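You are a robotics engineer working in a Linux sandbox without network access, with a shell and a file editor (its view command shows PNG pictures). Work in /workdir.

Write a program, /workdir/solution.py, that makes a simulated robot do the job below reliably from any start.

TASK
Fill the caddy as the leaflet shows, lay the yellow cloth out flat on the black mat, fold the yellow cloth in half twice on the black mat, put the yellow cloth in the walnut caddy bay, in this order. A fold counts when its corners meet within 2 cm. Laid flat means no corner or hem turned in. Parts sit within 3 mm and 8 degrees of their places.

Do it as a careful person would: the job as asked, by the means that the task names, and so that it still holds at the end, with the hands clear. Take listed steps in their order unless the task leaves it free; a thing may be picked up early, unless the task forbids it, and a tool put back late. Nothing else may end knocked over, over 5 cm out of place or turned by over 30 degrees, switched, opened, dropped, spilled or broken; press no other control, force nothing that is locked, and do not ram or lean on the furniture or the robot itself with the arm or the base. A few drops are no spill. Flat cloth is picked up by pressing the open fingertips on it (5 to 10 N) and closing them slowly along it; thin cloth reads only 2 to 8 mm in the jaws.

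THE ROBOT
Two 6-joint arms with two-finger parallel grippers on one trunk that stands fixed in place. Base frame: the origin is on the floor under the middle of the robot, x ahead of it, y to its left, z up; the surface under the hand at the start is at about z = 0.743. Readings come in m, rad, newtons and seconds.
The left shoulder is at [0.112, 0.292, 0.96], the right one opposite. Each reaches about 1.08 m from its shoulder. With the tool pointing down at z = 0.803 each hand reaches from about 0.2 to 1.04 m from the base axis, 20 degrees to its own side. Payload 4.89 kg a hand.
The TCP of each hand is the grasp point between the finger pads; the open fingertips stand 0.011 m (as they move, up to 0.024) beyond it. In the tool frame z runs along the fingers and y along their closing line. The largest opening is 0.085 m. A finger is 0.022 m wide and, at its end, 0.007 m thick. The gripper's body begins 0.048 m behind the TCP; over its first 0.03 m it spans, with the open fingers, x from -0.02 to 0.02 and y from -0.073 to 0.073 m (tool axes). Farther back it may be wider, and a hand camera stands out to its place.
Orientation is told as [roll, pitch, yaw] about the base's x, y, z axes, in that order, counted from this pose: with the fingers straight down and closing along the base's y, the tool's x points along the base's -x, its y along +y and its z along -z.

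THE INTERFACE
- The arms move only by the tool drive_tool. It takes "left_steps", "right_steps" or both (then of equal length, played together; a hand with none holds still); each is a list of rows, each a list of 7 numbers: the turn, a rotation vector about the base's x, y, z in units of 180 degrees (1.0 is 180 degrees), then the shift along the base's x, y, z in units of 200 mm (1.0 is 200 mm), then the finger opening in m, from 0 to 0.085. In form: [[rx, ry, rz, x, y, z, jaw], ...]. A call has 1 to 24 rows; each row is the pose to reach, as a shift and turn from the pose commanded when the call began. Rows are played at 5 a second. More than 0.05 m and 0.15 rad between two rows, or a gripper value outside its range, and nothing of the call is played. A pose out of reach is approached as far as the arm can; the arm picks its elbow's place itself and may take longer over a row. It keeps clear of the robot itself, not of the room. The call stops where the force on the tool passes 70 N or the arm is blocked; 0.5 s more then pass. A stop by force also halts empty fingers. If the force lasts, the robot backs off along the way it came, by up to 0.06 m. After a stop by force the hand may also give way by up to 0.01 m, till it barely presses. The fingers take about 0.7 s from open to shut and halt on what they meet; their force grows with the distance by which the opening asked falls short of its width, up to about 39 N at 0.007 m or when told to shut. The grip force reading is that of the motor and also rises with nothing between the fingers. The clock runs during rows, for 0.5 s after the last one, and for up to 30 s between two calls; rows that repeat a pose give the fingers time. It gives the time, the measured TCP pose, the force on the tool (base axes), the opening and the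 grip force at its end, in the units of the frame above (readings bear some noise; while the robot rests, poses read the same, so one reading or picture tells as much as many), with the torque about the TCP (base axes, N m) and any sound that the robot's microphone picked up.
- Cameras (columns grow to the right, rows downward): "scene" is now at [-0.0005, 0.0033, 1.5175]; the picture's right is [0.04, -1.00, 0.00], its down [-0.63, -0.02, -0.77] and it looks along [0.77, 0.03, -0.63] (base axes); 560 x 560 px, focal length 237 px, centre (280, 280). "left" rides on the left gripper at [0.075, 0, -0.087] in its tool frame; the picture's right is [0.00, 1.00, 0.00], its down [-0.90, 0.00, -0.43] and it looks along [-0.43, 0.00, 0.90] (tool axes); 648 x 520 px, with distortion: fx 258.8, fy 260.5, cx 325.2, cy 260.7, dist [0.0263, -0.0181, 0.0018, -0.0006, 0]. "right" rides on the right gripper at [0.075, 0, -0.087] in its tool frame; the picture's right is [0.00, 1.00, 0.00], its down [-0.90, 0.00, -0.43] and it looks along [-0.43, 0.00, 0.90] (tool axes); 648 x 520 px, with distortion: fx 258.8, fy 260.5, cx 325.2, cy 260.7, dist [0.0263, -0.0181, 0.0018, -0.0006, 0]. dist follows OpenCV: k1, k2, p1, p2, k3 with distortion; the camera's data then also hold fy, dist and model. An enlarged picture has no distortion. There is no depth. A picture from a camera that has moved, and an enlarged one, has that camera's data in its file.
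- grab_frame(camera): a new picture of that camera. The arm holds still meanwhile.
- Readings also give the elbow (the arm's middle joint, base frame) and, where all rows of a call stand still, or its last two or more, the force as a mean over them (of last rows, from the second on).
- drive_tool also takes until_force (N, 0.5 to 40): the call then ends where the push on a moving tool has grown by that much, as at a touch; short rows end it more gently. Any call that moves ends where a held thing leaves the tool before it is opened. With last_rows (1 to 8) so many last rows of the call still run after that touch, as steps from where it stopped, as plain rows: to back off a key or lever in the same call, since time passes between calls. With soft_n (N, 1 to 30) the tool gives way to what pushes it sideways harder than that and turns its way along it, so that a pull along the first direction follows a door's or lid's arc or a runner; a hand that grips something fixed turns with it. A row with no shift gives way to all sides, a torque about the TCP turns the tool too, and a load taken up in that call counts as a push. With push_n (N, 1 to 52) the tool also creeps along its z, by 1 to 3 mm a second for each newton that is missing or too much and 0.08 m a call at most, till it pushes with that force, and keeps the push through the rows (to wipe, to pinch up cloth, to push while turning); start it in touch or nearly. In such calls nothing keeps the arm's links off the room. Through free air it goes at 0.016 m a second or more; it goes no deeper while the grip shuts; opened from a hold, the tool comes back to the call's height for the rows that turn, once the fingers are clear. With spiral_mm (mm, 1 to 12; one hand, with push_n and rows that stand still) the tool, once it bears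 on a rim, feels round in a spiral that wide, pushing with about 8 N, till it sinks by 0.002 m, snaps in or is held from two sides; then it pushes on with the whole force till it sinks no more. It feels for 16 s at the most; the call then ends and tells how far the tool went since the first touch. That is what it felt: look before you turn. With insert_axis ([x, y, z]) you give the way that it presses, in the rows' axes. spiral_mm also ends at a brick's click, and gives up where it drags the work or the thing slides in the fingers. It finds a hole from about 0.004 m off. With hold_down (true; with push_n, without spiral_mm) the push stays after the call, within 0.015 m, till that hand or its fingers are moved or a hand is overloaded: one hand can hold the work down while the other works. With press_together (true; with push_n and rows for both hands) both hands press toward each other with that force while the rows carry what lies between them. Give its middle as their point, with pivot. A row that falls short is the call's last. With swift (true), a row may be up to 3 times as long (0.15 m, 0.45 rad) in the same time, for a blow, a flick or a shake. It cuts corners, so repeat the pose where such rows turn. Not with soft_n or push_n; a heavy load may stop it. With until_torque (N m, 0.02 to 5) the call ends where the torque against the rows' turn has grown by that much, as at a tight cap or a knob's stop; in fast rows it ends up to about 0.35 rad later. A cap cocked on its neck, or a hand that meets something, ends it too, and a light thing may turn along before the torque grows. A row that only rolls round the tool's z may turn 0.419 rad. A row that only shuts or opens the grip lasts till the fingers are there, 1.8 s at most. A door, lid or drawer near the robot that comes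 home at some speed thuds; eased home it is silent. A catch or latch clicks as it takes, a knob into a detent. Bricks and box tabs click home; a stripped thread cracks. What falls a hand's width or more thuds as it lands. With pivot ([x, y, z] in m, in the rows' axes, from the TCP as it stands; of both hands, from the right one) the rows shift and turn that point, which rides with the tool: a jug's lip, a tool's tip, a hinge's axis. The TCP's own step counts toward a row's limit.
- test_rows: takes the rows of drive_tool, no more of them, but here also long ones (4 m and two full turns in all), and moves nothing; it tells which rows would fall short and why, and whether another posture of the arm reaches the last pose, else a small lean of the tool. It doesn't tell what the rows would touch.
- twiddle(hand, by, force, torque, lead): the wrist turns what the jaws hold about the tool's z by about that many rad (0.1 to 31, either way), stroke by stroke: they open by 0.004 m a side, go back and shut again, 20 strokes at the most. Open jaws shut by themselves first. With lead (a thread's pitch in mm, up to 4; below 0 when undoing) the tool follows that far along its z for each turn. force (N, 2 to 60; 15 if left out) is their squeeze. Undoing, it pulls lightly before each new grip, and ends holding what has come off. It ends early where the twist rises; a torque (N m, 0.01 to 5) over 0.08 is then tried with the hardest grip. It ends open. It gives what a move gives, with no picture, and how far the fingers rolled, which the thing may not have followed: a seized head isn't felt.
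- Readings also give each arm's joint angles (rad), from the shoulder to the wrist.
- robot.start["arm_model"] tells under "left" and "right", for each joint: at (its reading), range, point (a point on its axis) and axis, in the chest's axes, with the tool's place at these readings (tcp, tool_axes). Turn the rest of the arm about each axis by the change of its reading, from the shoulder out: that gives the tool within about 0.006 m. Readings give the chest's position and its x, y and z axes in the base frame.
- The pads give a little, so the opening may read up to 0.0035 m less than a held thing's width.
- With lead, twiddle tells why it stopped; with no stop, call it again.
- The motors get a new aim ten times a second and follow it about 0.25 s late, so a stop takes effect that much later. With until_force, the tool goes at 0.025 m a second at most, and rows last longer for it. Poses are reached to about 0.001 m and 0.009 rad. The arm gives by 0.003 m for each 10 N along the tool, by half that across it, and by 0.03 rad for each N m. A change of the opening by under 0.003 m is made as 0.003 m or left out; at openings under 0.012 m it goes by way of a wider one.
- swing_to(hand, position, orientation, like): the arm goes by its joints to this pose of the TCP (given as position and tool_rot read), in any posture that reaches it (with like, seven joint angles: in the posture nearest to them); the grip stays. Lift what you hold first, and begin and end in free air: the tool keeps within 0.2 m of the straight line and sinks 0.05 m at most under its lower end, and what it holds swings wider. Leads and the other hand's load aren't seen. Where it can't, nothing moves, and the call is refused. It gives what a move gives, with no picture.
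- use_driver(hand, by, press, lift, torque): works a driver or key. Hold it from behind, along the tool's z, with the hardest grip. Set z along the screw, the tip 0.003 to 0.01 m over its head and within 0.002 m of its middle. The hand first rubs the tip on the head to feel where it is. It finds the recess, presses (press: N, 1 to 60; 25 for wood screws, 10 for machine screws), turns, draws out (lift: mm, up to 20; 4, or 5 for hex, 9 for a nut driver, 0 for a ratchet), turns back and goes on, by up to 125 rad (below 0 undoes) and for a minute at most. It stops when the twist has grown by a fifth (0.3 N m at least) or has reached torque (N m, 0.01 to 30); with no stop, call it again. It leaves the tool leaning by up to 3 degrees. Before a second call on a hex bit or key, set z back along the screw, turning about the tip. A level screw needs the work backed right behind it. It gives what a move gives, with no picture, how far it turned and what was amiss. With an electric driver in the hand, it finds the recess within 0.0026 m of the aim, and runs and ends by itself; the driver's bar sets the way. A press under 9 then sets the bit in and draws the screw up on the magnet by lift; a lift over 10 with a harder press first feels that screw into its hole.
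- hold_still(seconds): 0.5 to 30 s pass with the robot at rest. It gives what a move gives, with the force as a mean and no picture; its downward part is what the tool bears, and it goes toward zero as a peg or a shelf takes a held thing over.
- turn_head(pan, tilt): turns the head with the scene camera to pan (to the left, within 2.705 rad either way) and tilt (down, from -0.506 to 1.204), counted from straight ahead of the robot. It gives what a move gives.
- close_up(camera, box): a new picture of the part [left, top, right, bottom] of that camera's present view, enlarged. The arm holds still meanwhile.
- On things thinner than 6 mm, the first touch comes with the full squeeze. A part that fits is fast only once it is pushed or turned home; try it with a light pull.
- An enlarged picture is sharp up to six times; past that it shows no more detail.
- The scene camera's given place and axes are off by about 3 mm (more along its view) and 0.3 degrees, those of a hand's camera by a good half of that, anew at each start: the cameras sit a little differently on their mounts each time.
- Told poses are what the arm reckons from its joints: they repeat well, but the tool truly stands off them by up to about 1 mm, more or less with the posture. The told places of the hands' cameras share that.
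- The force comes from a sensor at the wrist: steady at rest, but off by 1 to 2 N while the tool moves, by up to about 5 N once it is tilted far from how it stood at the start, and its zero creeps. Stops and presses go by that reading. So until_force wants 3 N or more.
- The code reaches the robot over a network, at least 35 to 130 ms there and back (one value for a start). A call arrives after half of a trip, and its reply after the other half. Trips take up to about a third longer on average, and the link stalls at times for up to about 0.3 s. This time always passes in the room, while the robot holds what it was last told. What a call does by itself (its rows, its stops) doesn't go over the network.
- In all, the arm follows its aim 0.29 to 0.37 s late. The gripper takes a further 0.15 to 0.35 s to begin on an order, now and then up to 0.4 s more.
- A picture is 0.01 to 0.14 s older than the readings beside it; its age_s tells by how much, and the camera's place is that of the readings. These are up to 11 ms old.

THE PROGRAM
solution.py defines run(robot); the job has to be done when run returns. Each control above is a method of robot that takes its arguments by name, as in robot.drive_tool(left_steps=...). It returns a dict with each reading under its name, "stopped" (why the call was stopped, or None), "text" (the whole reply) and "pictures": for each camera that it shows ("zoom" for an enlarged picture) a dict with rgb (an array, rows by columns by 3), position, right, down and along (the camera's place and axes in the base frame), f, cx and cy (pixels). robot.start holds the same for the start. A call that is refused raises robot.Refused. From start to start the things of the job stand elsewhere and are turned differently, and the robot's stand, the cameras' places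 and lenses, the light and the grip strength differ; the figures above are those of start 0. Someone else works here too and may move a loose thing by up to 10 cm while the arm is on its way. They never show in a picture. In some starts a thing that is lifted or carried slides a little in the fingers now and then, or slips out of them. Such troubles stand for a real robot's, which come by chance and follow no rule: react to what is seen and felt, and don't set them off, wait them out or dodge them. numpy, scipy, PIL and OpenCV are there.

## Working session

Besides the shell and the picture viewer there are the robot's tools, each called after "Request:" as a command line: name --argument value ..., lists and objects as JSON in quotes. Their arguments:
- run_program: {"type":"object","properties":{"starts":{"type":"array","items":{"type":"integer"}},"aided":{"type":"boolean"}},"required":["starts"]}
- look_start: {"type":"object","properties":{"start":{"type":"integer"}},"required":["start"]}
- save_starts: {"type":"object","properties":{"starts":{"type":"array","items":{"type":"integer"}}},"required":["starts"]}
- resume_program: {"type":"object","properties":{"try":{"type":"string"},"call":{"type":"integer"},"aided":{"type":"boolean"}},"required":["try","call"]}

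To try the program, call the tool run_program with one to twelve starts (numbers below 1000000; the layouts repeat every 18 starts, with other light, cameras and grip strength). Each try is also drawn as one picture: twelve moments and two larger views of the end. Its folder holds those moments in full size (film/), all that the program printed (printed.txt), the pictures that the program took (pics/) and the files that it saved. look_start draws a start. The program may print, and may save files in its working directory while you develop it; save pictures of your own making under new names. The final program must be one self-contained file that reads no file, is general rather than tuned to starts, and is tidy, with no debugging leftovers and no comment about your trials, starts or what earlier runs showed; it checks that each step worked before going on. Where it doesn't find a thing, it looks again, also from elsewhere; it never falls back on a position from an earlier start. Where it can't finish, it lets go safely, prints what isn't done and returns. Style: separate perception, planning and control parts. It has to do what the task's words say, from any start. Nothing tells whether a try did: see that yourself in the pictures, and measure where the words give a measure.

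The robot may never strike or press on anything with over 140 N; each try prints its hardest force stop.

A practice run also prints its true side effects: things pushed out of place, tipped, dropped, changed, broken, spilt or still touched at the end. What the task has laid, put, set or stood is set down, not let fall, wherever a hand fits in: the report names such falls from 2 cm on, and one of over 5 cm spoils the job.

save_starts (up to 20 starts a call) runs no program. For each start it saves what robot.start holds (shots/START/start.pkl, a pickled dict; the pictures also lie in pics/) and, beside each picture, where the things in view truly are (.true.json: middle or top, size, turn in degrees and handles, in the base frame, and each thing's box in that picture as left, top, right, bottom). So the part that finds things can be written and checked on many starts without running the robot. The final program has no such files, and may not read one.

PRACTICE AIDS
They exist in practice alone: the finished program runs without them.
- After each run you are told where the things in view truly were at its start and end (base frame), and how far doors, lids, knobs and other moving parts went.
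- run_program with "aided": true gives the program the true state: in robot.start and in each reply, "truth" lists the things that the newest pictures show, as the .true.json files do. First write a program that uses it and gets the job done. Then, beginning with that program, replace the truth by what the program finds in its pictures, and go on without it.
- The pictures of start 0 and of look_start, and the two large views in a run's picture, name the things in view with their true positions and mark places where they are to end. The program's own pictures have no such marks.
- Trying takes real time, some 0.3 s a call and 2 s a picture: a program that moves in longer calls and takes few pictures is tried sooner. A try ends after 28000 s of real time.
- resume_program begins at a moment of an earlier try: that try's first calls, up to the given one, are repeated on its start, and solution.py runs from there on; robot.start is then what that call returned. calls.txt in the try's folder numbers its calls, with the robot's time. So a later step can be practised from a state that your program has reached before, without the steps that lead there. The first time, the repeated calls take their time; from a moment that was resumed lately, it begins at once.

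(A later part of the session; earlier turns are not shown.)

```bash
cd /workdir; cat src/b3_parts.py
```

```text
# =============================================================================
# Perception: the parts
# =============================================================================

@dataclass(frozen=True)
class Skin:
    """Patches of a kind's surface."""
    points: np.ndarray
    normals: np.ndarray
    areas: np.ndarray
    paints: np.ndarray


@functools.lru_cache(maxsize=None)
def skin_of(kind, spacing):
    patches = []
    for (z0, _, _), (z1, _, paint) in zip(kind.profile, kind.profile[1:]):
        z0, z1 = z0 / 1000, z1 / 1000
        count = int(np.ceil((z1 - z0) / spacing))
        flare = (kind.size_at(z1)[0] - kind.size_at(z0)[0]) / 2 / (z1 - z0)
        for z in z0 + (np.arange(count) + 0.5) / count * (z1 - z0):
            size = kind.size_at(z)
            points, normals = rim((0, 0), size, z, spacing, margin=spacing / 2)
            girth = np.pi * size[0] if kind.is_round else 2 * size.sum()
            patches.append((points, (normals - flare * UP) / np.hypot(1, flare),
                            girth * (z1 - z0) / count * np.hypot(1, flare), paint))
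    for z, normal, paint in ((0.0, -UP, kind.profile[0][2]), (kind.height, UP, kind.top)):
        size = np.resize(kind.size_at(z), 2)
        xs, ys = ((np.arange(n) + 0.5) / n - 0.5 for n in np.ceil(size / spacing).astype(int))
        points = np.array([[x * size[0], y * size[1], z] for x in xs for y in ys if not kind.is_round or np.hypot(x, y) < 0.5])
        patches.append((points, np.tile(normal, (len(points), 1)), size.prod() * (np.pi / 4 if kind.is_round else 1), paint))
    return Skin(np.concatenate([p[0] for p in patches]), np.concatenate([p[1] for p in patches]),
                np.concatenate([np.full(len(p[0]), p[2] / len(p[0])) for p in patches]),
                np.concatenate([np.full(len(p[0]), p[3]) for p in patches]))


@functools.lru_cache(maxsize=None)
def pieces_of(kind):
    """A kind as convex pieces, one for each band."""
    rings = [rim((0, 0), np.array(size) / 1000, z / 1000, 0.006, margin=0)[0] for z, size, _ in kind.profile]
    return [np.concatenate(pair) for pair in zip(rings, rings[1:])]


@dataclass
class Thing:
    """A thing of some kind at a pose, and how well the pictures bear that out."""
    kind: Kind
    pose: Pose
    gain: float = 0.0
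    quality: float = 0.0
    share: float = 0.0

    @property
    def middle(self):
        return self.pose.to_base(UP * self.kind.height / 2)

    @property
    def upright(self):
        return self.pose.axes[2, 2] > 0.95

    def points(self):
        return self.pose.to_base(skin_of(self.kind, 0.004).points)


def mixture(features, paint):
    """How likely these colours are under a paint, against an even spread over all colours."""
    total = 0.0
    for share, mean, spread in paint:
        squares = np.sum(((features - np.float32(mean)) / np.float32(spread)) ** 2, axis=-1)
        total = total + (1 + squares / 8) ** -5.5 * np.float32(0.1 * share / np.prod(spread))
    return total


def local_mean(features, mask, radius, default):
    """The mean of the masked features round each pixel, tending to the default where there are none."""
    size = mask.shape[::-1]
    stack = np.dstack([features * mask[..., None], mask]).astype(np.float32)
    small = cv2.resize(stack, None, fx=1 / 8, fy=1 / 8, interpolation=cv2.INTER_AREA)
    small = cv2.GaussianBlur(small, (0, 0), radius / 8) + 0.02 * cv2.GaussianBlur(small, (0, 0), radius / 2)
    return cv2.resize((small[..., :-1] + 1e-4 * np.float32(default)) / (small[..., -1:] + 1e-4), size).reshape(features.shape)


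class Evidence:
    """For each paint, how much better than the bare scenery it explains each pixel of a view (log odds)."""

    def __init__(self, view, bench):
        red, blue, bright = colours(view)
        chroma, light = np.dstack([red, blue]), np.log(bright + 4)[..., None]
        mat = silhouette(view, bench.mat, [corners_of((0, 0), (MAT_SIDE, MAT_SIDE), MAT_Z)])
        caddy = silhouette(view, bench.caddy, [caddy_block()], grow=3)
        known = 1 - silhouette(view, bench.leaflet, [leaflet_wedge(0.012)])
        if view.hidden is not None:
            known &= 1 - view.hidden
        teal = cv2.erode((table_colour(view) > 0.9).astype(np.uint8), np.ones((5, 5), np.uint8)) & known & (1 - mat)
        known &= convex_cover(largest_patches(teal | mat | caddy))
        grey = mat & known & (1 - caddy) & (np.hypot(red, blue) < 0.06)
        radius = 0.04 * view.focal[0] / (view.pose.p[2] - TABLE_Z)
        table = local_mean(chroma, teal, radius, (-0.27, -0.01))
        light = light - local_mean(light + MAT_DARKER * mat[..., None], teal | grey, radius, np.median(light) + 0.3)
        self.features = np.dstack([chroma, light])
        beside, reach = np.dstack([chroma - table, light]), np.ones((7, 7), np.uint8)
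        scenery = (1 - cv2.erode(mat, reach)) * mixture(beside, GROUND["table"])
        scenery += cv2.dilate(mat, reach) * mixture(self.features, GROUND["mat"])
        self.cloth = mixture(self.features, PAINTS["cloth"])
        scenery += 0.3 * self.cloth + caddy * mixture(self.features, PAINTS["walnut"])
        self.view = view.hiding(1 - known)
        self.strange = known / (1 + scenery)
        self.known = known.astype(np.float32)
        self.odds = {name: np.log((mixture(self.features, paint) + 0.5) / (scenery + 1.0)).clip(-2.0, 3.0) * self.known
                     for name, paint in PAINTS.items()}

    def explain(self, thing):
        """Takes the pixels of a thing that has been found out of the evidence."""
        self.view = self.view.hiding(silhouette(self.view, thing.pose, pieces_of(thing.kind), grow=1))
        for image in (self.known, self.strange, *self.odds.values()):
            image *= 1 - self.view.hidden


def largest_patches(mask):
    """The connected patches of a mask that are not much smaller than its largest."""
    _, labels = cv2.connectedComponents(cv2.dilate(mask, np.ones((9, 9), np.uint8)))
    sizes = np.bincount(labels[mask > 0], minlength=labels.max() + 1)
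    return mask & (sizes[labels] > 0.2 * sizes.max())


def convex_cover(mask):
    cover = np.zeros_like(mask)
    return cv2.fillConvexPoly(cover, cv2.convexHull(cv2.findNonZero(mask)), 1) if mask.any() else cover


def caddy_block():
    return np.vstack([corners_of((0, 0), CADDY_SIZE, z) for z in (TABLE_Z, CADDY_Z)])


def leaflet_wedge(margin=0.0):
    depth, width, height = np.array(LEAFLET_SIZE) + (2 * margin, 2 * margin, margin)
    return np.vstack([corners_of((0, 0), (depth, width), TABLE_Z),
                      corners_of((0, 0), (0.02 + 2 * margin, width), TABLE_Z + height)])


def weigh(kind, places, axes, evidences, spacing):
    """For a kind at these places and axes: the log odds summed over what is seen of it, and that area (mm^2)."""
    skin = skin_of(kind, spacing)
    axes = np.broadcast_to(axes, (len(places), 3, 3))
    gain, area = np.zeros(len(places)), np.zeros(len(places))
    for evidence in evidences:
        eyes = np.einsum("ni,nij->nj", evidence.view.pose.p - places, axes)
        toward = eyes @ skin.normals.T - np.sum(skin.points * skin.normals, axis=1)
        weights = np.maximum(toward, 0) * (skin.areas * 1e6) / np.linalg.norm(eyes, axis=1, keepdims=True)
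        for paint in set(skin.paints):
            chosen = (skin.paints == paint) & weights.any(0)
            pixels = evidence.view.project(places[:, None] + skin.points[chosen] @ axes.transpose(0, 2, 1))
            gain += np.sum(weights[:, chosen] * sample(evidence.odds[paint], pixels), axis=1)
            area += np.sum(weights[:, chosen] * sample(evidence.known, pixels), axis=1)
    return gain / len(evidences), area / len(evidences)


def refine(thing, evidences, moves, first=0.004, last=0.0003):
    """Slides and turns a thing till it fits the evidence best. moves: rows of a shift and a turn about its middle."""
    pose, step = thing.pose, first
    centre = UP * thing.kind.height / 2
    offsets = np.array(list(itertools.product((0, -1, 1), repeat=len(moves)))) @ np.array(moves, float)
    for _ in range(40):
        turns = Rotation.from_rotvec(offsets[:, 3:] * step).as_matrix() @ pose.axes
        places = pose.to_base(centre) + offsets[:, :3] * step - turns @ centre
        spacing = float(np.clip(np.sqrt(thing.kind.size_at(0).max() * thing.kind.height) / 25, 0.001, 0.004))
        gain, area = weigh(thing.kind, places, turns, evidences, spacing * (2 if step > 0.0015 else 1))
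        best = int(np.argmax(gain))
        pose = Pose(places[best], turns[best])
        if best == 0:
            step /= 2
            if step < last:
                break
    return Thing(thing.kind, pose, gain[best], gain[best] / max(area[best], 20.0))


def level_moves(thing):
    """The ways in which a resting thing can lie differently."""
    moves = [(1, 0, 0, 0, 0, 0), (0, 1, 0, 0, 0, 0)]
    if thing.upright and thing.kind.is_round:
        return moves
    extent = thing.kind.size_at(0).max() if thing.upright else thing.kind.height
    return moves + [(0, 0, 0, 0, 0, 2 / extent)]


def restings(kind):
    """The poses in which a kind can rest with the middle of its footprint on the origin, turned every way."""
    size = np.resize(kind.size_at(0), 2)
    period = 0.1 if kind.is_round else np.pi / 2 if size[0] == size[1] else np.pi
    ways = [(Pose(np.zeros(3), np.eye(3)), period, min(0.5, 0.014 / size.max()))]
    if kind is not HOLDER:
        for width, roll in {size[1]: np.pi / 2, size[0]: 0.0}.items():
            lying = Pose(np.array([-kind.height / 2, 0.0, width / 2]), turn([0, np.pi / 2, 0]) @ turn_z(roll))
            ways.append((lying, 2 * np.pi if kind.is_round else np.pi, 0.3))
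    return [level_pose(0, 0, yaw) @ way for way, period, step in ways
            for yaw in np.linspace(0, period, int(np.ceil(period / step)), endpoint=False)]


def ground_z(bench, xy):
    """The height of the table, the mat, the caddy or its bay under these places."""
    points = np.concatenate([xy, np.zeros_like(xy[..., :1])], -1)

    def within(pose, centre, size):
        return np.all(np.abs(pose.to_local(points)[..., :2] - centre) < np.array(size) / 2, -1)

    return np.select([within(bench.mat, 0, (MAT_SIDE, MAT_SIDE)), within(bench.caddy, BAY_CENTRE, BAY_SIZE),
                      within(bench.caddy, 0, CADDY_SIZE)], [MAT_Z, BAY_Z, CADDY_Z], TABLE_Z)


def occupied_places(evidences, bench, grid):
    """The places of a grid where all views agree that something other than scenery stands."""
    places = grid.points(0.0).reshape(-1, 3)
    places[:, 2] = ground_z(bench, places[:, :2])
    strange, seen = 0.0, 0.0
    for evidence, height in itertools.product(evidences, (0.005, 0.011)):
        pixels = evidence.view.project(places + height * UP)
        strange = strange + sample(cv2.dilate(evidence.strange, np.ones((3, 3), np.uint8)), pixels).clip(0, 0.2) / 0.2
        seen = seen + sample(evidence.known, pixels)
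    return places[(strange > 0.65 * seen) & (seen > min(3, len(evidences)))]


def guesses(kind, places, evidences, keep):
    """The best few poses of a kind among these places, standing or lying."""
    spacing = round(float(np.sqrt(kind.size_at(0).max() * kind.height) / 3.5), 3)
    ways = restings(kind)
    paints = set(skin_of(kind, spacing).paints)
    odds = sum(np.max([sample(e.odds[paint], e.view.project(places + height * UP)) for paint in paints], axis=0)
               for e in evidences for height in (0.004, 0.012, 0.02))
    places = places[np.argsort(-odds)]
    _, firsts = np.unique(np.round(places[:, :2] / (kind.size_at(0).min() / 4)), axis=0, return_index=True)
    places = places[np.sort(firsts)[:300]]
    gains = np.array([weigh(kind, places + way.p, way.axes, evidences, spacing)[0] for way in ways])
    standing = np.array([way.axes[2, 2] > 0.9 for way in ways])
    found = []
    for group in (standing, ~standing):
        scores = np.where(group[:, None], gains, 0.0)
        for _ in range(keep):
            way, place = np.unravel_index(np.argmax(scores), scores.shape)
            if scores[way, place] > 0:
                found.append(Thing(kind, ways[way].shifted(places[place]), scores[way, place]))
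                scores[:, np.linalg.norm(places - places[place], axis=1) < 0.02] = 0.0
    return found


def pen_in_holder(holder):
    """Where a pen would stand in the holder's outer sockets."""
    return [Thing(PEN, holder.pose @ Pose(np.array(PEN_SOCKET) * (side, 1, 1), np.eye(3)), np.inf) for side in (-1, 1)]


@functools.lru_cache(maxsize=None)
def fine_pieces(kind):
    """A kind's bands and its two end faces as finely drawn convex pieces, from the foot up."""
    rings = [rim((0, 0), np.array(size) / 1000, z / 1000, size[0] / 12000, margin=0)[0] if kind.is_round
             else corners_of((0, 0), np.array(size) / 1000, z / 1000) for z, size, _ in kind.profile]
    return [rings[0]] + [np.concatenate(pair) for pair in zip(rings, rings[1:])] + [rings[-1]]


def contour(thing, view, count=90):
    """Points in a thing's frame along the outlines of its bands that a view shows, and their picture normals."""
    pieces = fine_pieces(thing.kind)
    eye = thing.pose.to_local(view.pose.p)[2]
    nearest_first = sorted(pieces, key=lambda piece: abs(piece[:, 2].mean() - eye))
    spacing = np.ptp(view.project(thing.pose.to_base(np.concatenate(pieces))), axis=0).sum() * 2 / count
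    fronts, points, normals = [], [], []
    for piece in nearest_first:
        pixels = view.project(thing.pose.to_base(piece))
        order = cv2.convexHull(pixels.astype(np.float32), returnPoints=False).ravel()
        order = np.append(order, order[0])
        sides = np.diff(pixels[order], axis=0)
        lengths = np.maximum(np.linalg.norm(sides, axis=1), 1e-9)
        outward = np.column_stack([sides[:, 1], -sides[:, 0]]) / lengths[:, None]
        marks = np.concatenate([[0.0], np.cumsum(lengths)])
        steps = np.arange(spacing / 2, marks[-1], spacing)
        side = np.searchsorted(marks, steps) - 1
        along = np.column_stack([np.interp(steps, marks, column) for column in piece[order].T])
        seen = view.project(thing.pose.to_base(along))
        free = np.ones(len(steps), bool)
        for corners, faces in fronts:
            free &= (seen @ faces.T - np.sum(corners * faces, axis=1)).max(1) > 0.3
        fronts.append((pixels[order[:-1]], outward))
        points.append(along[free])
        normals.append(outward[side][free])
    return np.concatenate(points), np.concatenate(normals)


def moved(thing, move):
    """The thing's pose after a shift and a turn about its middle."""
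    turned = turn(move[3:])
    return Pose(thing.middle + move[:3] + turned @ (thing.pose.p - thing.middle), turned @ thing.pose.axes)


def snap(thing, views, moves, reaches=(0.003, 0.0015, 0.001)):
    """Fits a thing's outlines to the edges in the pictures, and notes the share of them that lie on an edge."""
    moves = np.array(moves, float)
    for reach in reaches:
        misses, slopes, sharp, slack = [], [], [], []
        for view in views:
            points, normals = contour(thing, view)
            pixels = view.project(thing.pose.to_base(points))
            seen = view.shows(pixels + 2 * normals, 4)
            if not seen.any():
                continue
            points, normals, pixels = points[seen], normals[seen], pixels[seen]
            scale = view.focal[0] / view.pose.to_local(thing.middle)[2]
            offsets, steep = steepest_step(view.shades, pixels, normals, max(reach * scale, 2.5))
            shifts = [view.project(moved(thing, 1e-4 * move).to_base(points)) - pixels for move in moves]
            slopes.append(np.sum(np.array(shifts) * normals, axis=-1).T * 1e4 / scale)
            misses.append(offsets / scale)
            sharp.append(ramp(steep, 0.008, 0.025))
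            slack.append(np.full(len(pixels), 0.0005 + 0.4 / scale))
        if not misses:
            return replace(thing, share=0.0)
        misses, slopes, sharp, slack = (np.concatenate(values) for values in (misses, slopes, sharp, slack))
        step = np.zeros(len(moves))
        for _ in range(4):
            weights = sharp / slack ** 2 / (1 + ((misses - slopes @ step) / np.maximum(slack / 2, reach / 4)) ** 2)
            step = np.linalg.solve((slopes.T * weights) @ slopes + np.eye(len(moves)) * 1e6, (slopes.T * weights) @ misses)
        share = float(np.sum(sharp * (np.abs(misses - slopes @ step) < slack)) / max(len(misses), 30))
        thing = replace(thing, pose=moved(thing, step @ moves), share=share)
    return thing


def fit(thing, evidences, first=0.004):
    """Fits a resting thing by its colours and then by its edges."""
    thing = refine(thing, evidences, level_moves(thing), first, last=0.0015)
    return snap(thing, [evidence.view for evidence in evidences], level_moves(thing))


def find_things(evidences, bench, grid, kinds):
    """Finds things of these kinds (a kind may be listed more than once) on a grid, the plainest first."""
    places = occupied_places(evidences, bench, grid)
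    wanted, found = list(kinds), []
    unfitted = [guess for kind in set(kinds) if len(places) for guess in guesses(kind, places, evidences, kinds.count(kind) + 3)]
    fitted = []
    while unfitted or fitted:
        guess = max(unfitted, key=lambda g: g.gain, default=None)
        thing = max(fitted, key=lambda g: g.gain * g.share, default=None)
        if thing is None or (guess is not None and guess.gain > thing.gain * thing.share):
            unfitted = [g for g in unfitted if g is not guess]
            guess = fit(guess, evidences)
            fitted += [guess] if guess.share > 0.33 and guess.quality > 0.4 else []
            continue
        found.append(thing)
        wanted.remove(thing.kind)
        for evidence in evidences:
            evidence.explain(thing)
        unfitted += [g for g in fitted if g is not thing and dist(g.middle, thing.middle) < 0.12]
        fitted = [g for g in fitted if g.kind in wanted and dist(g.middle, thing.middle) >= 0.12]
        if thing.kind is HOLDER:
            unfitted = [g for g in unfitted if g.kind is not PEN or not stands_in(g, thing)] + pen_in_holder(thing)
        unfitted = [g for g in unfitted if g.kind in wanted]
    return found


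def stands_in(thing, holder):
    return bool(np.all(np.abs(holder.pose.to_local(thing.middle)[:2]) < HOLDER.size_at(0) / 2))


def leftover_points(evidences, bench, grid):
    """Points over a grid at which every view shows the cloth, or something else that has not been explained."""
    feet = grid.points(0.0)[::2, ::2].reshape(-1, 3)
    feet[:, 2] = ground_z(bench, feet[:, :2])
    layers = []
    for height in np.arange(0.005, 0.09, 0.007):
        against, seen = 0.0, 0.0
        for evidence in evidences:
            pixels = evidence.view.project(feet + height * UP)
            known = sample(evidence.known, pixels)
            against = against + known * (sample(evidence.cloth, pixels) < 0.3) * (sample(evidence.strange, pixels) < 0.12)
            seen = seen + known
        feet = feet[(against < 0.5) & (seen > 2.5)]
        layers.append(feet + height * UP)
    return np.concatenate(layers)


def find_in_hand(kind, view, tool, held):
    """The held part as the hand's camera sees it, looked for where it was gripped and where it may have slid to."""
    view = copy.copy(view)
    view.hidden = None
    x, y, z = tool.axes.T
    moves = [(*x, 0, 0, 0), (*y, 0, 0, 0), (*z, 0, 0, 0), (0, 0, 0, *y / 0.03)]
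    gripped = Thing(kind, tool @ held)
    best = snap(gripped, [view], moves)
    if best.share < 0.55:
        for drop, shift, pitch in itertools.product((0, 0.005, 0.01, 0.016), (0, -0.005, 0.005), np.arange(-0.8, 0.81, 0.2)):
            slid_to = replace(gripped, pose=moved(gripped, np.concatenate([shift * x - drop * UP, pitch * y])))
            other = snap(slid_to, [view], moves, reaches=(0.004, 0.003, 0.0015, 0.001))
            best = other if other.share > best.share + 0.03 else best
    return best


def has_slid(gripped, seen, eye):
    """Whether a held part has plainly turned or moved across the line of sight."""
    aside = np.linalg.norm(np.cross(seen.pose.p - gripped.p, unit(gripped.p - eye)))
    return aside > 0.002 or dist(seen.pose.axes[:, 2], gripped.axes[:, 2]) > 0.08
```

```bash
cd /workdir; cat src/b9_plan_parts.py src/c_control.py src/d_survey.py
```

```text
# =============================================================================
# Planning: clearances, routes and grasps
# =============================================================================

class Body:
    """Convex pieces that move as one."""

    def __init__(self, pieces):
        self.pieces = pieces
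        self.corners = np.concatenate(pieces)
        self.faces = [np.unique(spatial.ConvexHull(piece).equations.round(6), axis=0) for piece in pieces]

    def gap(self, pose, points, limit=0.03):
        """How near the nearest of these points is to the body at this pose, up to a limit."""
        corners = pose.to_base(self.corners)
        near = np.all((points > corners.min(0) - limit) & (points < corners.max(0) + limit), axis=1)
        local = pose.to_local(points[near])
        for piece, faces in zip(self.pieces, self.faces):
            close = local[np.all((local > piece.min(0) - limit) & (local < piece.max(0) + limit), axis=1)]
            if len(close):
                limit = min(limit, float((close @ faces[:, :3].T + faces[:, 3]).max(1).min()))
                if limit <= 0:
                    break
        return limit

    def lowest(self, pose):
        return float(pose.to_base(self.corners)[:, 2].min())


@functools.lru_cache(maxsize=None)
def hand_body(jaw):
    return Body(hand_pieces(jaw))


def loaded_hand_body(jaw, kind, held):
    """The hand with a thing of this kind at the pose held in the tool frame."""
    return Body(hand_pieces(jaw) + [held.to_base(np.concatenate(pieces_of(kind)))])


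def furniture_points(bench):
    """Points on the caddy and the leaflet."""
    top = Grid.around((0, 0), max(CADDY_SIZE) / 2, 0.005).points(CADDY_Z).reshape(-1, 3)
    top = top[np.all(np.abs(top[:, :2]) <= np.array(CADDY_SIZE) / 2, axis=1)
              & np.any(np.abs(top[:, :2] - BAY_CENTRE) >= np.array(BAY_SIZE) / 2, axis=1)]
    rims = [rim(centre, size, CADDY_Z, 0.004, 0)[0] for centre, size in (((0, 0), CADDY_SIZE), (BAY_CENTRE, BAY_SIZE))]
    depth, width, height = np.array(LEAFLET_SIZE) + (0.02, 0.024, 0.005)
    sheet = [rim((0, 0), (0.03 + (depth - 0.03) * (1 - share), width), TABLE_Z + height * share, 0.009, 0)[0]
             for share in np.linspace(0, 1, 30)]
    return np.vstack([bench.caddy.to_base(np.vstack([top, *rims])), bench.leaflet.to_base(np.vstack(sheet))])


class World:
    """What is known of the table: the fixed things, the loose ones, the parts set in, and points on all else."""

    def __init__(self, bench):
        self.bench = bench
        self.loose, self.seated, self.empty_holes = [], [], list(HOLES)
        self.leftover = np.zeros((0, 3))

    def seat(self, part, hole):
        self.loose = [thing for thing in self.loose if thing is not part]
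        self.seated.append(part)
        self.empty_holes.remove(hole)

    def move_caddy(self, pose):
        for part in self.seated:
            part.pose = pose @ self.bench.caddy.inverse() @ part.pose
        self.bench.caddy = pose

    def obstacles(self, but=None):
        things = [thing.points() for thing in self.loose + self.seated if thing is not but]
        return np.vstack([furniture_points(self.bench), self.leftover, *things])


def room(arm, body, pose, obstacles):
    """The clearance of a hand and its wrist at a pose; negative where the arm can't take it."""
    spare, *joints = arm.posture(pose)
    if spare <= 0.002:
        return -1.0
    high = obstacles[obstacles[:, 2] > min(joint[2] for joint in joints) - 0.1]
    wrist = min((np.linalg.norm(high - joint, axis=1).min(initial=1.0) for joint in joints)) - 0.07
    return min(body.gap(pose, obstacles), wrist, *(joint[2] - MAT_Z - 0.07 for joint in joints))


def route(arm, body, start, goal, obstacles, bench, lift=0.0):
    """Poses that lead up, across and down to above the goal, as low as is clear; None where there are none."""
    lobby = bench.mat.to_base([-0.06, 0.0, 0.0])
    detours = [[], [Pose(np.array([min(start.p[0], lobby[0]), start.p[1], 0.0]), start.axes)],
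               [Pose(np.array([min(goal.p[0], lobby[0]), goal.p[1], 0.0]), goal.axes)]]
    detours.append(detours[1] + detours[2])
    for floor, detour in itertools.product(MAT_Z + np.array([0.025, 0.05, 0.075, 0.11, 0.16]), detours):
        stops = [pose.raised(max(floor - body.lowest(pose), extra)) for pose, extra in ((start, lift), (goal, 0.0))]
        stops[1:1] = [pose.raised(floor - body.lowest(pose)) for pose in detour]
        steps = (pose for a, b in zip(stops, stops[1:])
                 for pose in [a] + arm.between(a, b, 1 + int(dist(a.p, b.p) / 0.02 + dist(arm.angles(a), arm.angles(b)) / 0.2)))
        if all(room(arm, body, pose, obstacles) > 0.012 and body.lowest(pose) > MAT_Z + 0.012 for pose in steps):
            return stops
    return None


@dataclass
class Grasp:
    """A way to hold a part: the tool's pose in the part's frame, the width held, and the part's turn as the jaws shut."""
    tool: Pose
    width: float
    skew: float = 0.0

    def on(self, pose):
        return pose @ level_pose(0, 0, self.skew) @ self.tool


def grasps_of(thing, ground):
    """All grasps of a part with the jaws closing level, and the fingertips above the ground."""
    kind = thing.kind
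    size = np.resize(kind.size_at(kind.hold), 2)
    angles = np.radians(np.arange(0, 360, 15 if kind.is_round else 90))
    skews = (0.0,) if kind.is_round or not thing.upright else (0.0, -0.22, 0.22, -0.44, 0.44)
    for angle, skew, pitch in itertools.product(angles, skews, np.radians(np.arange(-70, 71, 7))):
        axes = turn_z(angle) @ turn([0, pitch, 0]) @ FINGERS_DOWN
        width = float(size[int(abs(axes[1, 1]) > 0.7)])
        grasp = Grasp(Pose(kind.hold * UP - axes[:, 2] * (fingertip_reach(width) - kind.bite), axes), width, skew)
        tool = grasp.on(thing.pose)
        if abs(tool.axes[2, 1]) < 0.15 and tool.axes[2, 2] < -0.33:
            tips = tool.to_base([[side * 0.011, 0, fingertip_reach(width)] for side in (-1, 1)])
            rise = max(0.0, ground + 0.002 - tips[:, 2].min())
            yield replace(grasp, tool=grasp.tool.shifted(thing.pose.axes.T @ UP * rise))


def strain(arm, pose):
    """How awkward a pose is for the arm: by its lean and the turn of the wrist."""
    yaw, *lean = arm.angles(pose)
    twist = abs(yaw - arm.azimuth(pose.p))
    return np.hypot(*lean) + 0.04 * twist + 2 * max(0.0, twist - 2.3)


@dataclass
class Transfer:
    """A plan to take a part with a hand and set it down at a goal, which may be in a hole."""
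    hand: str
    part: Thing
    grasp: Grasp
    goal: Pose
    jaw: float
    cost: float
    hole: Hole = None

    @property
    def release_jaw(self):
        return round(self.grasp.width + 0.008, 3)


def plan_transfer(hand, arm, part, goals, world, budget, skew=True):
    """The least awkward way to bring a part to one of these poses, if there is one that costs less than the budget."""
    obstacles = world.obstacles(but=part)
    own = part.points()
    grasps = [(strain(arm, grasp.on(part.pose)) + 1.5 * abs(grasp.skew) + 4 * grasp.width, grasp)
              for grasp in grasps_of(part, own[:, 2].min()) if skew or not grasp.skew]
    best = None
    for cost, grasp in sorted(grasps, key=lambda option: option[0]):
        pick = grasp.on(part.pose)
        cost += np.linalg.norm(yaw_and_lean(goals[0].axes @ grasp.tool.axes)[1])
        if cost >= budget or not arm.reaches(pick, pick.raised(0.11)):
            continue
        jaw, penalty = approach_opening(arm, grasp, pick, own, obstacles)
        turns = [abs(arm.angles(goal @ grasp.tool)[0] - arm.angles(pick)[0]) for goal in goals] if cost + penalty < budget else []
        for index in np.argsort(turns):
            plan = Transfer(hand, part, grasp, goals[index], jaw, cost + penalty + 0.04 * turns[index])
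            place, leaving = plan.goal @ grasp.tool, hand_body(plan.release_jaw)
            plan.cost += strain(arm, place) - np.linalg.norm(yaw_and_lean(place.axes)[1])
            if plan.cost >= budget or not arm.reaches(place.raised(0.07)) or leaving.lowest(place) < MAT_Z + 0.001:
                continue
            at_place = room(arm, leaving, place, obstacles)
            plan.cost += 40 * max(0.0, 0.006 - at_place)
            if at_place > 0.002 and plan.cost < budget and route(
                    arm, loaded_hand_body(grasp.width, part.kind, grasp.tool.inverse()), pick, place, obstacles, world.bench):
                best, budget = plan, plan.cost - 0.02
    return best


def approach_opening(arm, grasp, pick, own, obstacles):
    """The opening with which the hand comes down on a part, and what its nearness to other things costs."""
    span = np.ptp(pick.to_local(own)[:, 1]) if grasp.skew else grasp.width
    choices = [(MAX_JAW, np.inf)]
    for play, penalty in ((0.008, 0.0), (0.0045, 0.15)):
        jaw = round(min(span + 2 * play, MAX_JAW), 3)
        body = hand_body(jaw)
        clearance = room(arm, body, pick, obstacles)
        if clearance > 0.002 and body.gap(pick, own) > 0.002 and body.lowest(pick) > own[:, 2].min() + 0.001:
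            choices.append((jaw, penalty + 80 * max(0.0, 0.012 - clearance)))
    return min(choices, key=lambda choice: choice[1])


def seats(hole, caddy):
    """The poses in which a part sits in its hole."""
    count = 24 if hole.kind.is_round else 4 if hole.size[0] == hole.size[1] else 2
    return [caddy @ level_pose(*hole.centre, 2 * np.pi * n / count, CADDY_Z - HOLE_DEPTH) for n in range(count)]


def staging_spot(world, part):
    """A free place on the mat that both hands reach."""
    others = world.obstacles(but=part)[:, :2]
    spots = [world.bench.mat.to_base([x, y, MAT_Z])
             for x, y in ((-0.03, -0.03), (-0.11, -0.05), (0.03, -0.07), (-0.03, 0.06), (-0.11, 0.06))]
    return max(spots, key=lambda spot: min(0.11, np.linalg.norm(others - spot[:2], axis=1).min()))


def plan_next_move(arms, part, hole, world):
    """Straight into its hole if the right hand can do that; else onto the mat, upright if that can be done in one go."""
    spot = staging_spot(world, part)
    places = [level_pose(*spot[:2], yaw, MAT_Z) for yaw in np.radians(np.arange(0, 360, 30))]
    resting = part.pose.shifted(-at_height(part.middle, part.points()[:, 2].min()))
    stages = [(places, None, 4.0), ([place @ resting for place in places], None, 4.0)]
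    if part.upright:
        stages.insert(0, (seats(hole, world.bench.caddy), hole, 3.0 if dist(part.pose.p, spot) < 0.05 else 0.5))
    for goals, into, budget in stages:
        best = None
        for hand in [RIGHT] if into else sorted(HANDS, key=lambda hand: dist(arms[hand].base, part.middle)):
            best = plan_transfer(hand, arms[hand], part, goals, world, best.cost if best else budget, not into) or best
        if best:
            return replace(best, hole=into)
    return None


# =============================================================================
# Control: moves, grips and pictures
# =============================================================================

ROW_TIME = 0.2
MAX_ROWS = 24


class Rig:
    """The robot's controls in terms of absolute poses."""

    def __init__(self, robot):
        self.robot = robot
        self.reading = robot.start
        chest = np.array(self.reading["chest position"])
        self.arm = {hand: ArmModel(robot.start["arm_model"][hand], chest) for hand in HANDS}
        self.aim = {hand: self.pose(hand) for hand in HANDS}
        self.jaw = {hand: min(self.width(hand), MAX_JAW) for hand in HANDS}
        self.lens = {camera: View(picture, camera) for camera, picture in robot.start["pictures"].items()}
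        self.mount = {hand: self.pose(hand).inverse() @ self.lens[hand].pose for hand in HANDS}
        self.errors = {}
        self.gains = {camera: grey_gain(self.lens["scene"].rgb) for camera in self.lens}

    def pose(self, hand):
        axes = Rotation.from_euler("xyz", self.reading[hand + "_tool_rot"]).as_matrix() @ FINGERS_DOWN
        return Pose(np.array(self.reading[hand + "_position"], float), axes)

    def width(self, hand):
        return self.reading[hand + "_width"]

    def force(self, hand):
        return np.array(self.reading[hand + "_wrist_force"], float)

    def rest(self, seconds=0.5):
        self.reading = self.robot.hold_still(seconds=seconds)

    def play(self, rows, **options):
        """Plays {hand: [(pose, jaw), ...]}. Returns why it was stopped, or None."""
        for first in range(0, len(next(iter(rows.values()))), MAX_ROWS):
            part = {hand: path[first:first + MAX_ROWS] for hand, path in rows.items()}
            steps = {hand + "_steps": [self._row(hand, *row) for row in path] for hand, path in part.items()}
            self.reading = self.robot.drive_tool(**steps, **options)
            stopped = self.reading["stopped"]
            short = False
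            for hand, path in part.items():
                aim, self.jaw[hand] = path[-1]
                miss = dist(aim.p, self.pose(hand).p)
                short |= miss > 0.015 and "push_n" not in options
                self.aim[hand] = self.pose(hand) if stopped or miss > 0.004 or "push_n" in options else aim
            if stopped or short:
                return stopped or "the arm fell short"
        return None

    def _row(self, hand, pose, jaw):
        origin = self.aim[hand]
        rotvec = Rotation.from_matrix(pose.axes @ origin.axes.T).as_rotvec()
        return [float(x) for x in (*rotvec / np.pi, *(pose.p - origin.p) / 0.2, np.clip(jaw, 0.0, MAX_JAW))]

    def rows_through(self, ways, speed, spin):
        """Rows that lead each hand through its poses; the hands pass their n-th poses together."""
        rows = {hand: [self.aim[hand]] for hand in ways}
        for stage in zip(*ways.values()):
            legs = [(self.arm[hand], rows[hand][-1], goal) for hand, goal in zip(ways, stage)]
            seconds = max(max(dist(a.p, b.p) / speed, dist(arm.angles(a), arm.angles(b)) / spin) for arm, a, b in legs)
            for hand, (arm, a, b) in zip(ways, legs):
                rows[hand] += arm.between(a, b, max(1, int(np.ceil(seconds / ROW_TIME - 1e-6))))
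        return {hand: path[1:] for hand, path in rows.items()}

    def move(self, ways, jaw=None, speed=0.22, spin=0.65, settle=0, **options):
        """Moves {hand: pose or list of poses}. Returns why it was stopped, or None."""
        ways = {hand: way if isinstance(way, list) else [way] for hand, way in ways.items()}
        rows = self.rows_through(ways, speed, spin)
        jaws = {hand: self.jaw[hand] if jaw is None else jaw for hand in ways}
        return self.play({hand: [(pose, jaws[hand]) for pose in path + path[-1:] * settle]
                          for hand, path in rows.items()}, **options)

    def trim(self, hand, pose, tolerance=0.0004):
        """Takes out what is left between the measured pose and this one."""
        for _ in range(3):
            if dist(self.pose(hand).p, pose.p) < tolerance:
                break
            self.aim[hand] = self.pose(hand)
            self.move({hand: pose}, settle=1)

    def set_jaws(self, hands, jaw, rows=2):
        return self.play({hand: [(self.aim[hand], jaw)] * rows for hand in hands})

    def _view(self, picture, camera):
        view = View(picture, camera).corrected(self.errors)
        view.gain = self.gains[camera]
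        if camera in HANDS:
            view.hidden = own_hand_mask(view, self.pose(camera), self.width(camera))
        return view

    def look(self, camera):
        return self._view(self.robot.grab_frame(camera=camera)["pictures"][camera], camera)

    def lens_at(self, camera, tool=None):
        """The camera's whole view as it stands, or as it would with its hand at this pose."""
        lens = copy.copy(self.lens[camera])
        if camera in HANDS:
            lens.pose = (tool or self.pose(camera)) @ self.mount[camera]
        return lens.corrected(self.errors)

    def zoom(self, camera, points, margin=0.0):
        """An enlarged picture that holds these points of the base frame, as far as the camera sees them."""
        lens = self.lens_at(camera)
        pixels = np.clip(lens.project(points).reshape(-1, 2), 0, lens.size)
        half = np.max((np.ptp(pixels, axis=0) / 2 + margin) / lens.size).clip(1 / 12, 0.45) * lens.size
        centre = np.clip((pixels.min(0) + pixels.max(0)) / 2, half, lens.size - half)
        box = [int(n) for n in (*centre - half, *centre + half)]
        return self._view(self.robot.close_up(camera=camera, box=box)["pictures"]["zoom"], camera)

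    def turn_head(self, pan, tilt):
        self.reading = self.robot.turn_head(pan=pan, tilt=tilt)
        self.lens["scene"] = View(self.robot.grab_frame(camera="scene")["pictures"]["scene"], "scene")


# =============================================================================
# The job, first stage: finding the fixed things and calibrating the cameras
# =============================================================================

TRAVEL_Z = 0.92


class Unfinished(Exception):
    """A step could not be done."""


@dataclass
class Bench:
    """The level poses of the things that stay where they are."""
    mat: Pose
    caddy: Pose
    leaflet: Pose


def rest_pose(hand):
    """A pose beside the work, out of the scene camera's way."""
    return Pose(np.array([0.48, 0.5 * OUTWARD[hand], 1.06]), tool_axes())


def risen(rig, hand, z):
    """The hand's pose raised to at least this height."""
    here = rig.aim[hand]
    return rig.arm[hand].leaning(at_height(here.p, max(here.p[2], z)), *yaw_and_lean(here.axes), spare=0.003)


def step_aside(rig, *hands):
    hands = [hand for hand in hands if dist(rig.aim[hand].p, rest_pose(hand).p) > 0.01]
    if hands:
        rig.move({hand: [risen(rig, hand, TRAVEL_Z), rest_pose(hand)] for hand in hands}, speed=0.24)


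def balance_on_mat(view, mat):
    """The gains that make the mat grey in this picture."""
    pixels = view.project(mat.to_base(Grid.around((0, 0), MAT_SIDE / 2 - 0.02, 0.01).points(MAT_Z)))
    return grey_gain(sample(view.rgb.astype(np.float32), pixels[view.shows(pixels)]))


def find_bench(rig):
    """Finds mat, caddy and leaflet with the scene camera, turning the head if one of them is not seen."""
    pan, tilt = rig.reading["head pan, tilt"]
    for glance in (None, (0.0, 0.8), (0.3, 0.7), (-0.3, 0.7), (0.0, 1.0), (pan, tilt)):
        if glance:
            rig.turn_head(*glance)
        view = rig.zoom("scene", corners_of((0.8, 0.0), (0.9, 1.0), TABLE_Z))
        mat = find_mat(view)
        if mat is None:
            continue
        view.gain = rig.gains["scene"] = balance_on_mat(view, mat)
        caddy, leaflet = find_caddy(view), find_leaflet(view, mat)
        if caddy is not None and leaflet is not None:
            return Bench(mat, caddy, leaflet)
    raise Unfinished("the mat, the caddy or the leaflet was not found")


def calibrate(rig, bench):
    """Looks at the caddy's holes and the mat's edges from all round, and fits the cameras' mounts to that."""
    holes = bench.caddy.to_base([0.06, 0.0, CADDY_Z + 0.11])
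    corner = bench.mat.to_base([-0.06, 0.06, MAT_Z + 0.25])
    whole_caddy = bench.caddy.to_base(corners_of((0, 0), CADDY_SIZE, CADDY_Z))
    whole_mat = bench.mat.to_base(corners_of((0, 0), (MAT_SIDE, MAT_SIDE), MAT_Z))
    scene = rig.zoom("scene", np.vstack([whole_caddy, whole_mat]), margin=6)
    views = {"mat": [scene], "caddy": [scene]}
    for yaw in (-2.2, -0.9, 0.0, 0.9, 2.2):
        rig.move({RIGHT: rig.arm[RIGHT].leaning(holes, yaw), LEFT: rig.arm[LEFT].leaning(corner, yaw - 0.4)}, settle=2)
        views["caddy"].append(rig.zoom(RIGHT, whole_caddy, margin=10))
        views["mat"].append(rig.zoom(LEFT, whole_mat, margin=10))
    rig.move({RIGHT: rig.arm[RIGHT].leaning(bench.mat.to_base([-0.04, -0.1, MAT_Z + 0.28]), 0.0),
              LEFT: rest_pose(LEFT)}, settle=2)
    both = rig.zoom(RIGHT, np.vstack([whole_caddy, whole_mat]))
    sightings = [(view, "mat", *mat_outline(bench.mat, view.pose.p)) for view in views["mat"] + [both]]
    sightings += [(view, "caddy", *caddy_outline(HOLES)) for view in views["caddy"] + [both]]
    poses, rig.errors, shares = adjust(sightings, *first_fit(sightings, {"mat": bench.mat, "caddy": bench.caddy}))
    bench.mat, bench.caddy = poses["mat"], poses["caddy"]
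    rig.gains[LEFT] = balance_on_mat(views["mat"][3], bench.mat)
    rig.gains[RIGHT] = balance_on_mat(both, bench.mat)
    return shares


def set_up(rig):
    """Finds the fixed things, with the cameras calibrated on them."""
    for _ in range(3):
        step_aside(rig, *HANDS)
        rig.errors = {}
        bench = find_bench(rig)
        shares = calibrate(rig, bench)
        note('calibrated', shares=np.round(shares, 2))
        if np.median(shares) > 0.8:
            step_aside(rig, *HANDS)
            behind = bench.mat.to_base(corners_of((0.3, -0.03), (0.4, 0.8), TABLE_Z))
            bench.leaflet = find_leaflet(rig.zoom("scene", behind), bench.mat) or bench.leaflet
            note('bench', mat=bench.mat.p, caddy=bench.caddy.p, leaflet=bench.leaflet.p, yaw=np.degrees(bearing(bench.leaflet.axes[:, 0])))
            return bench
    raise Unfinished("the cameras could not be calibrated on the mat and the caddy")
```

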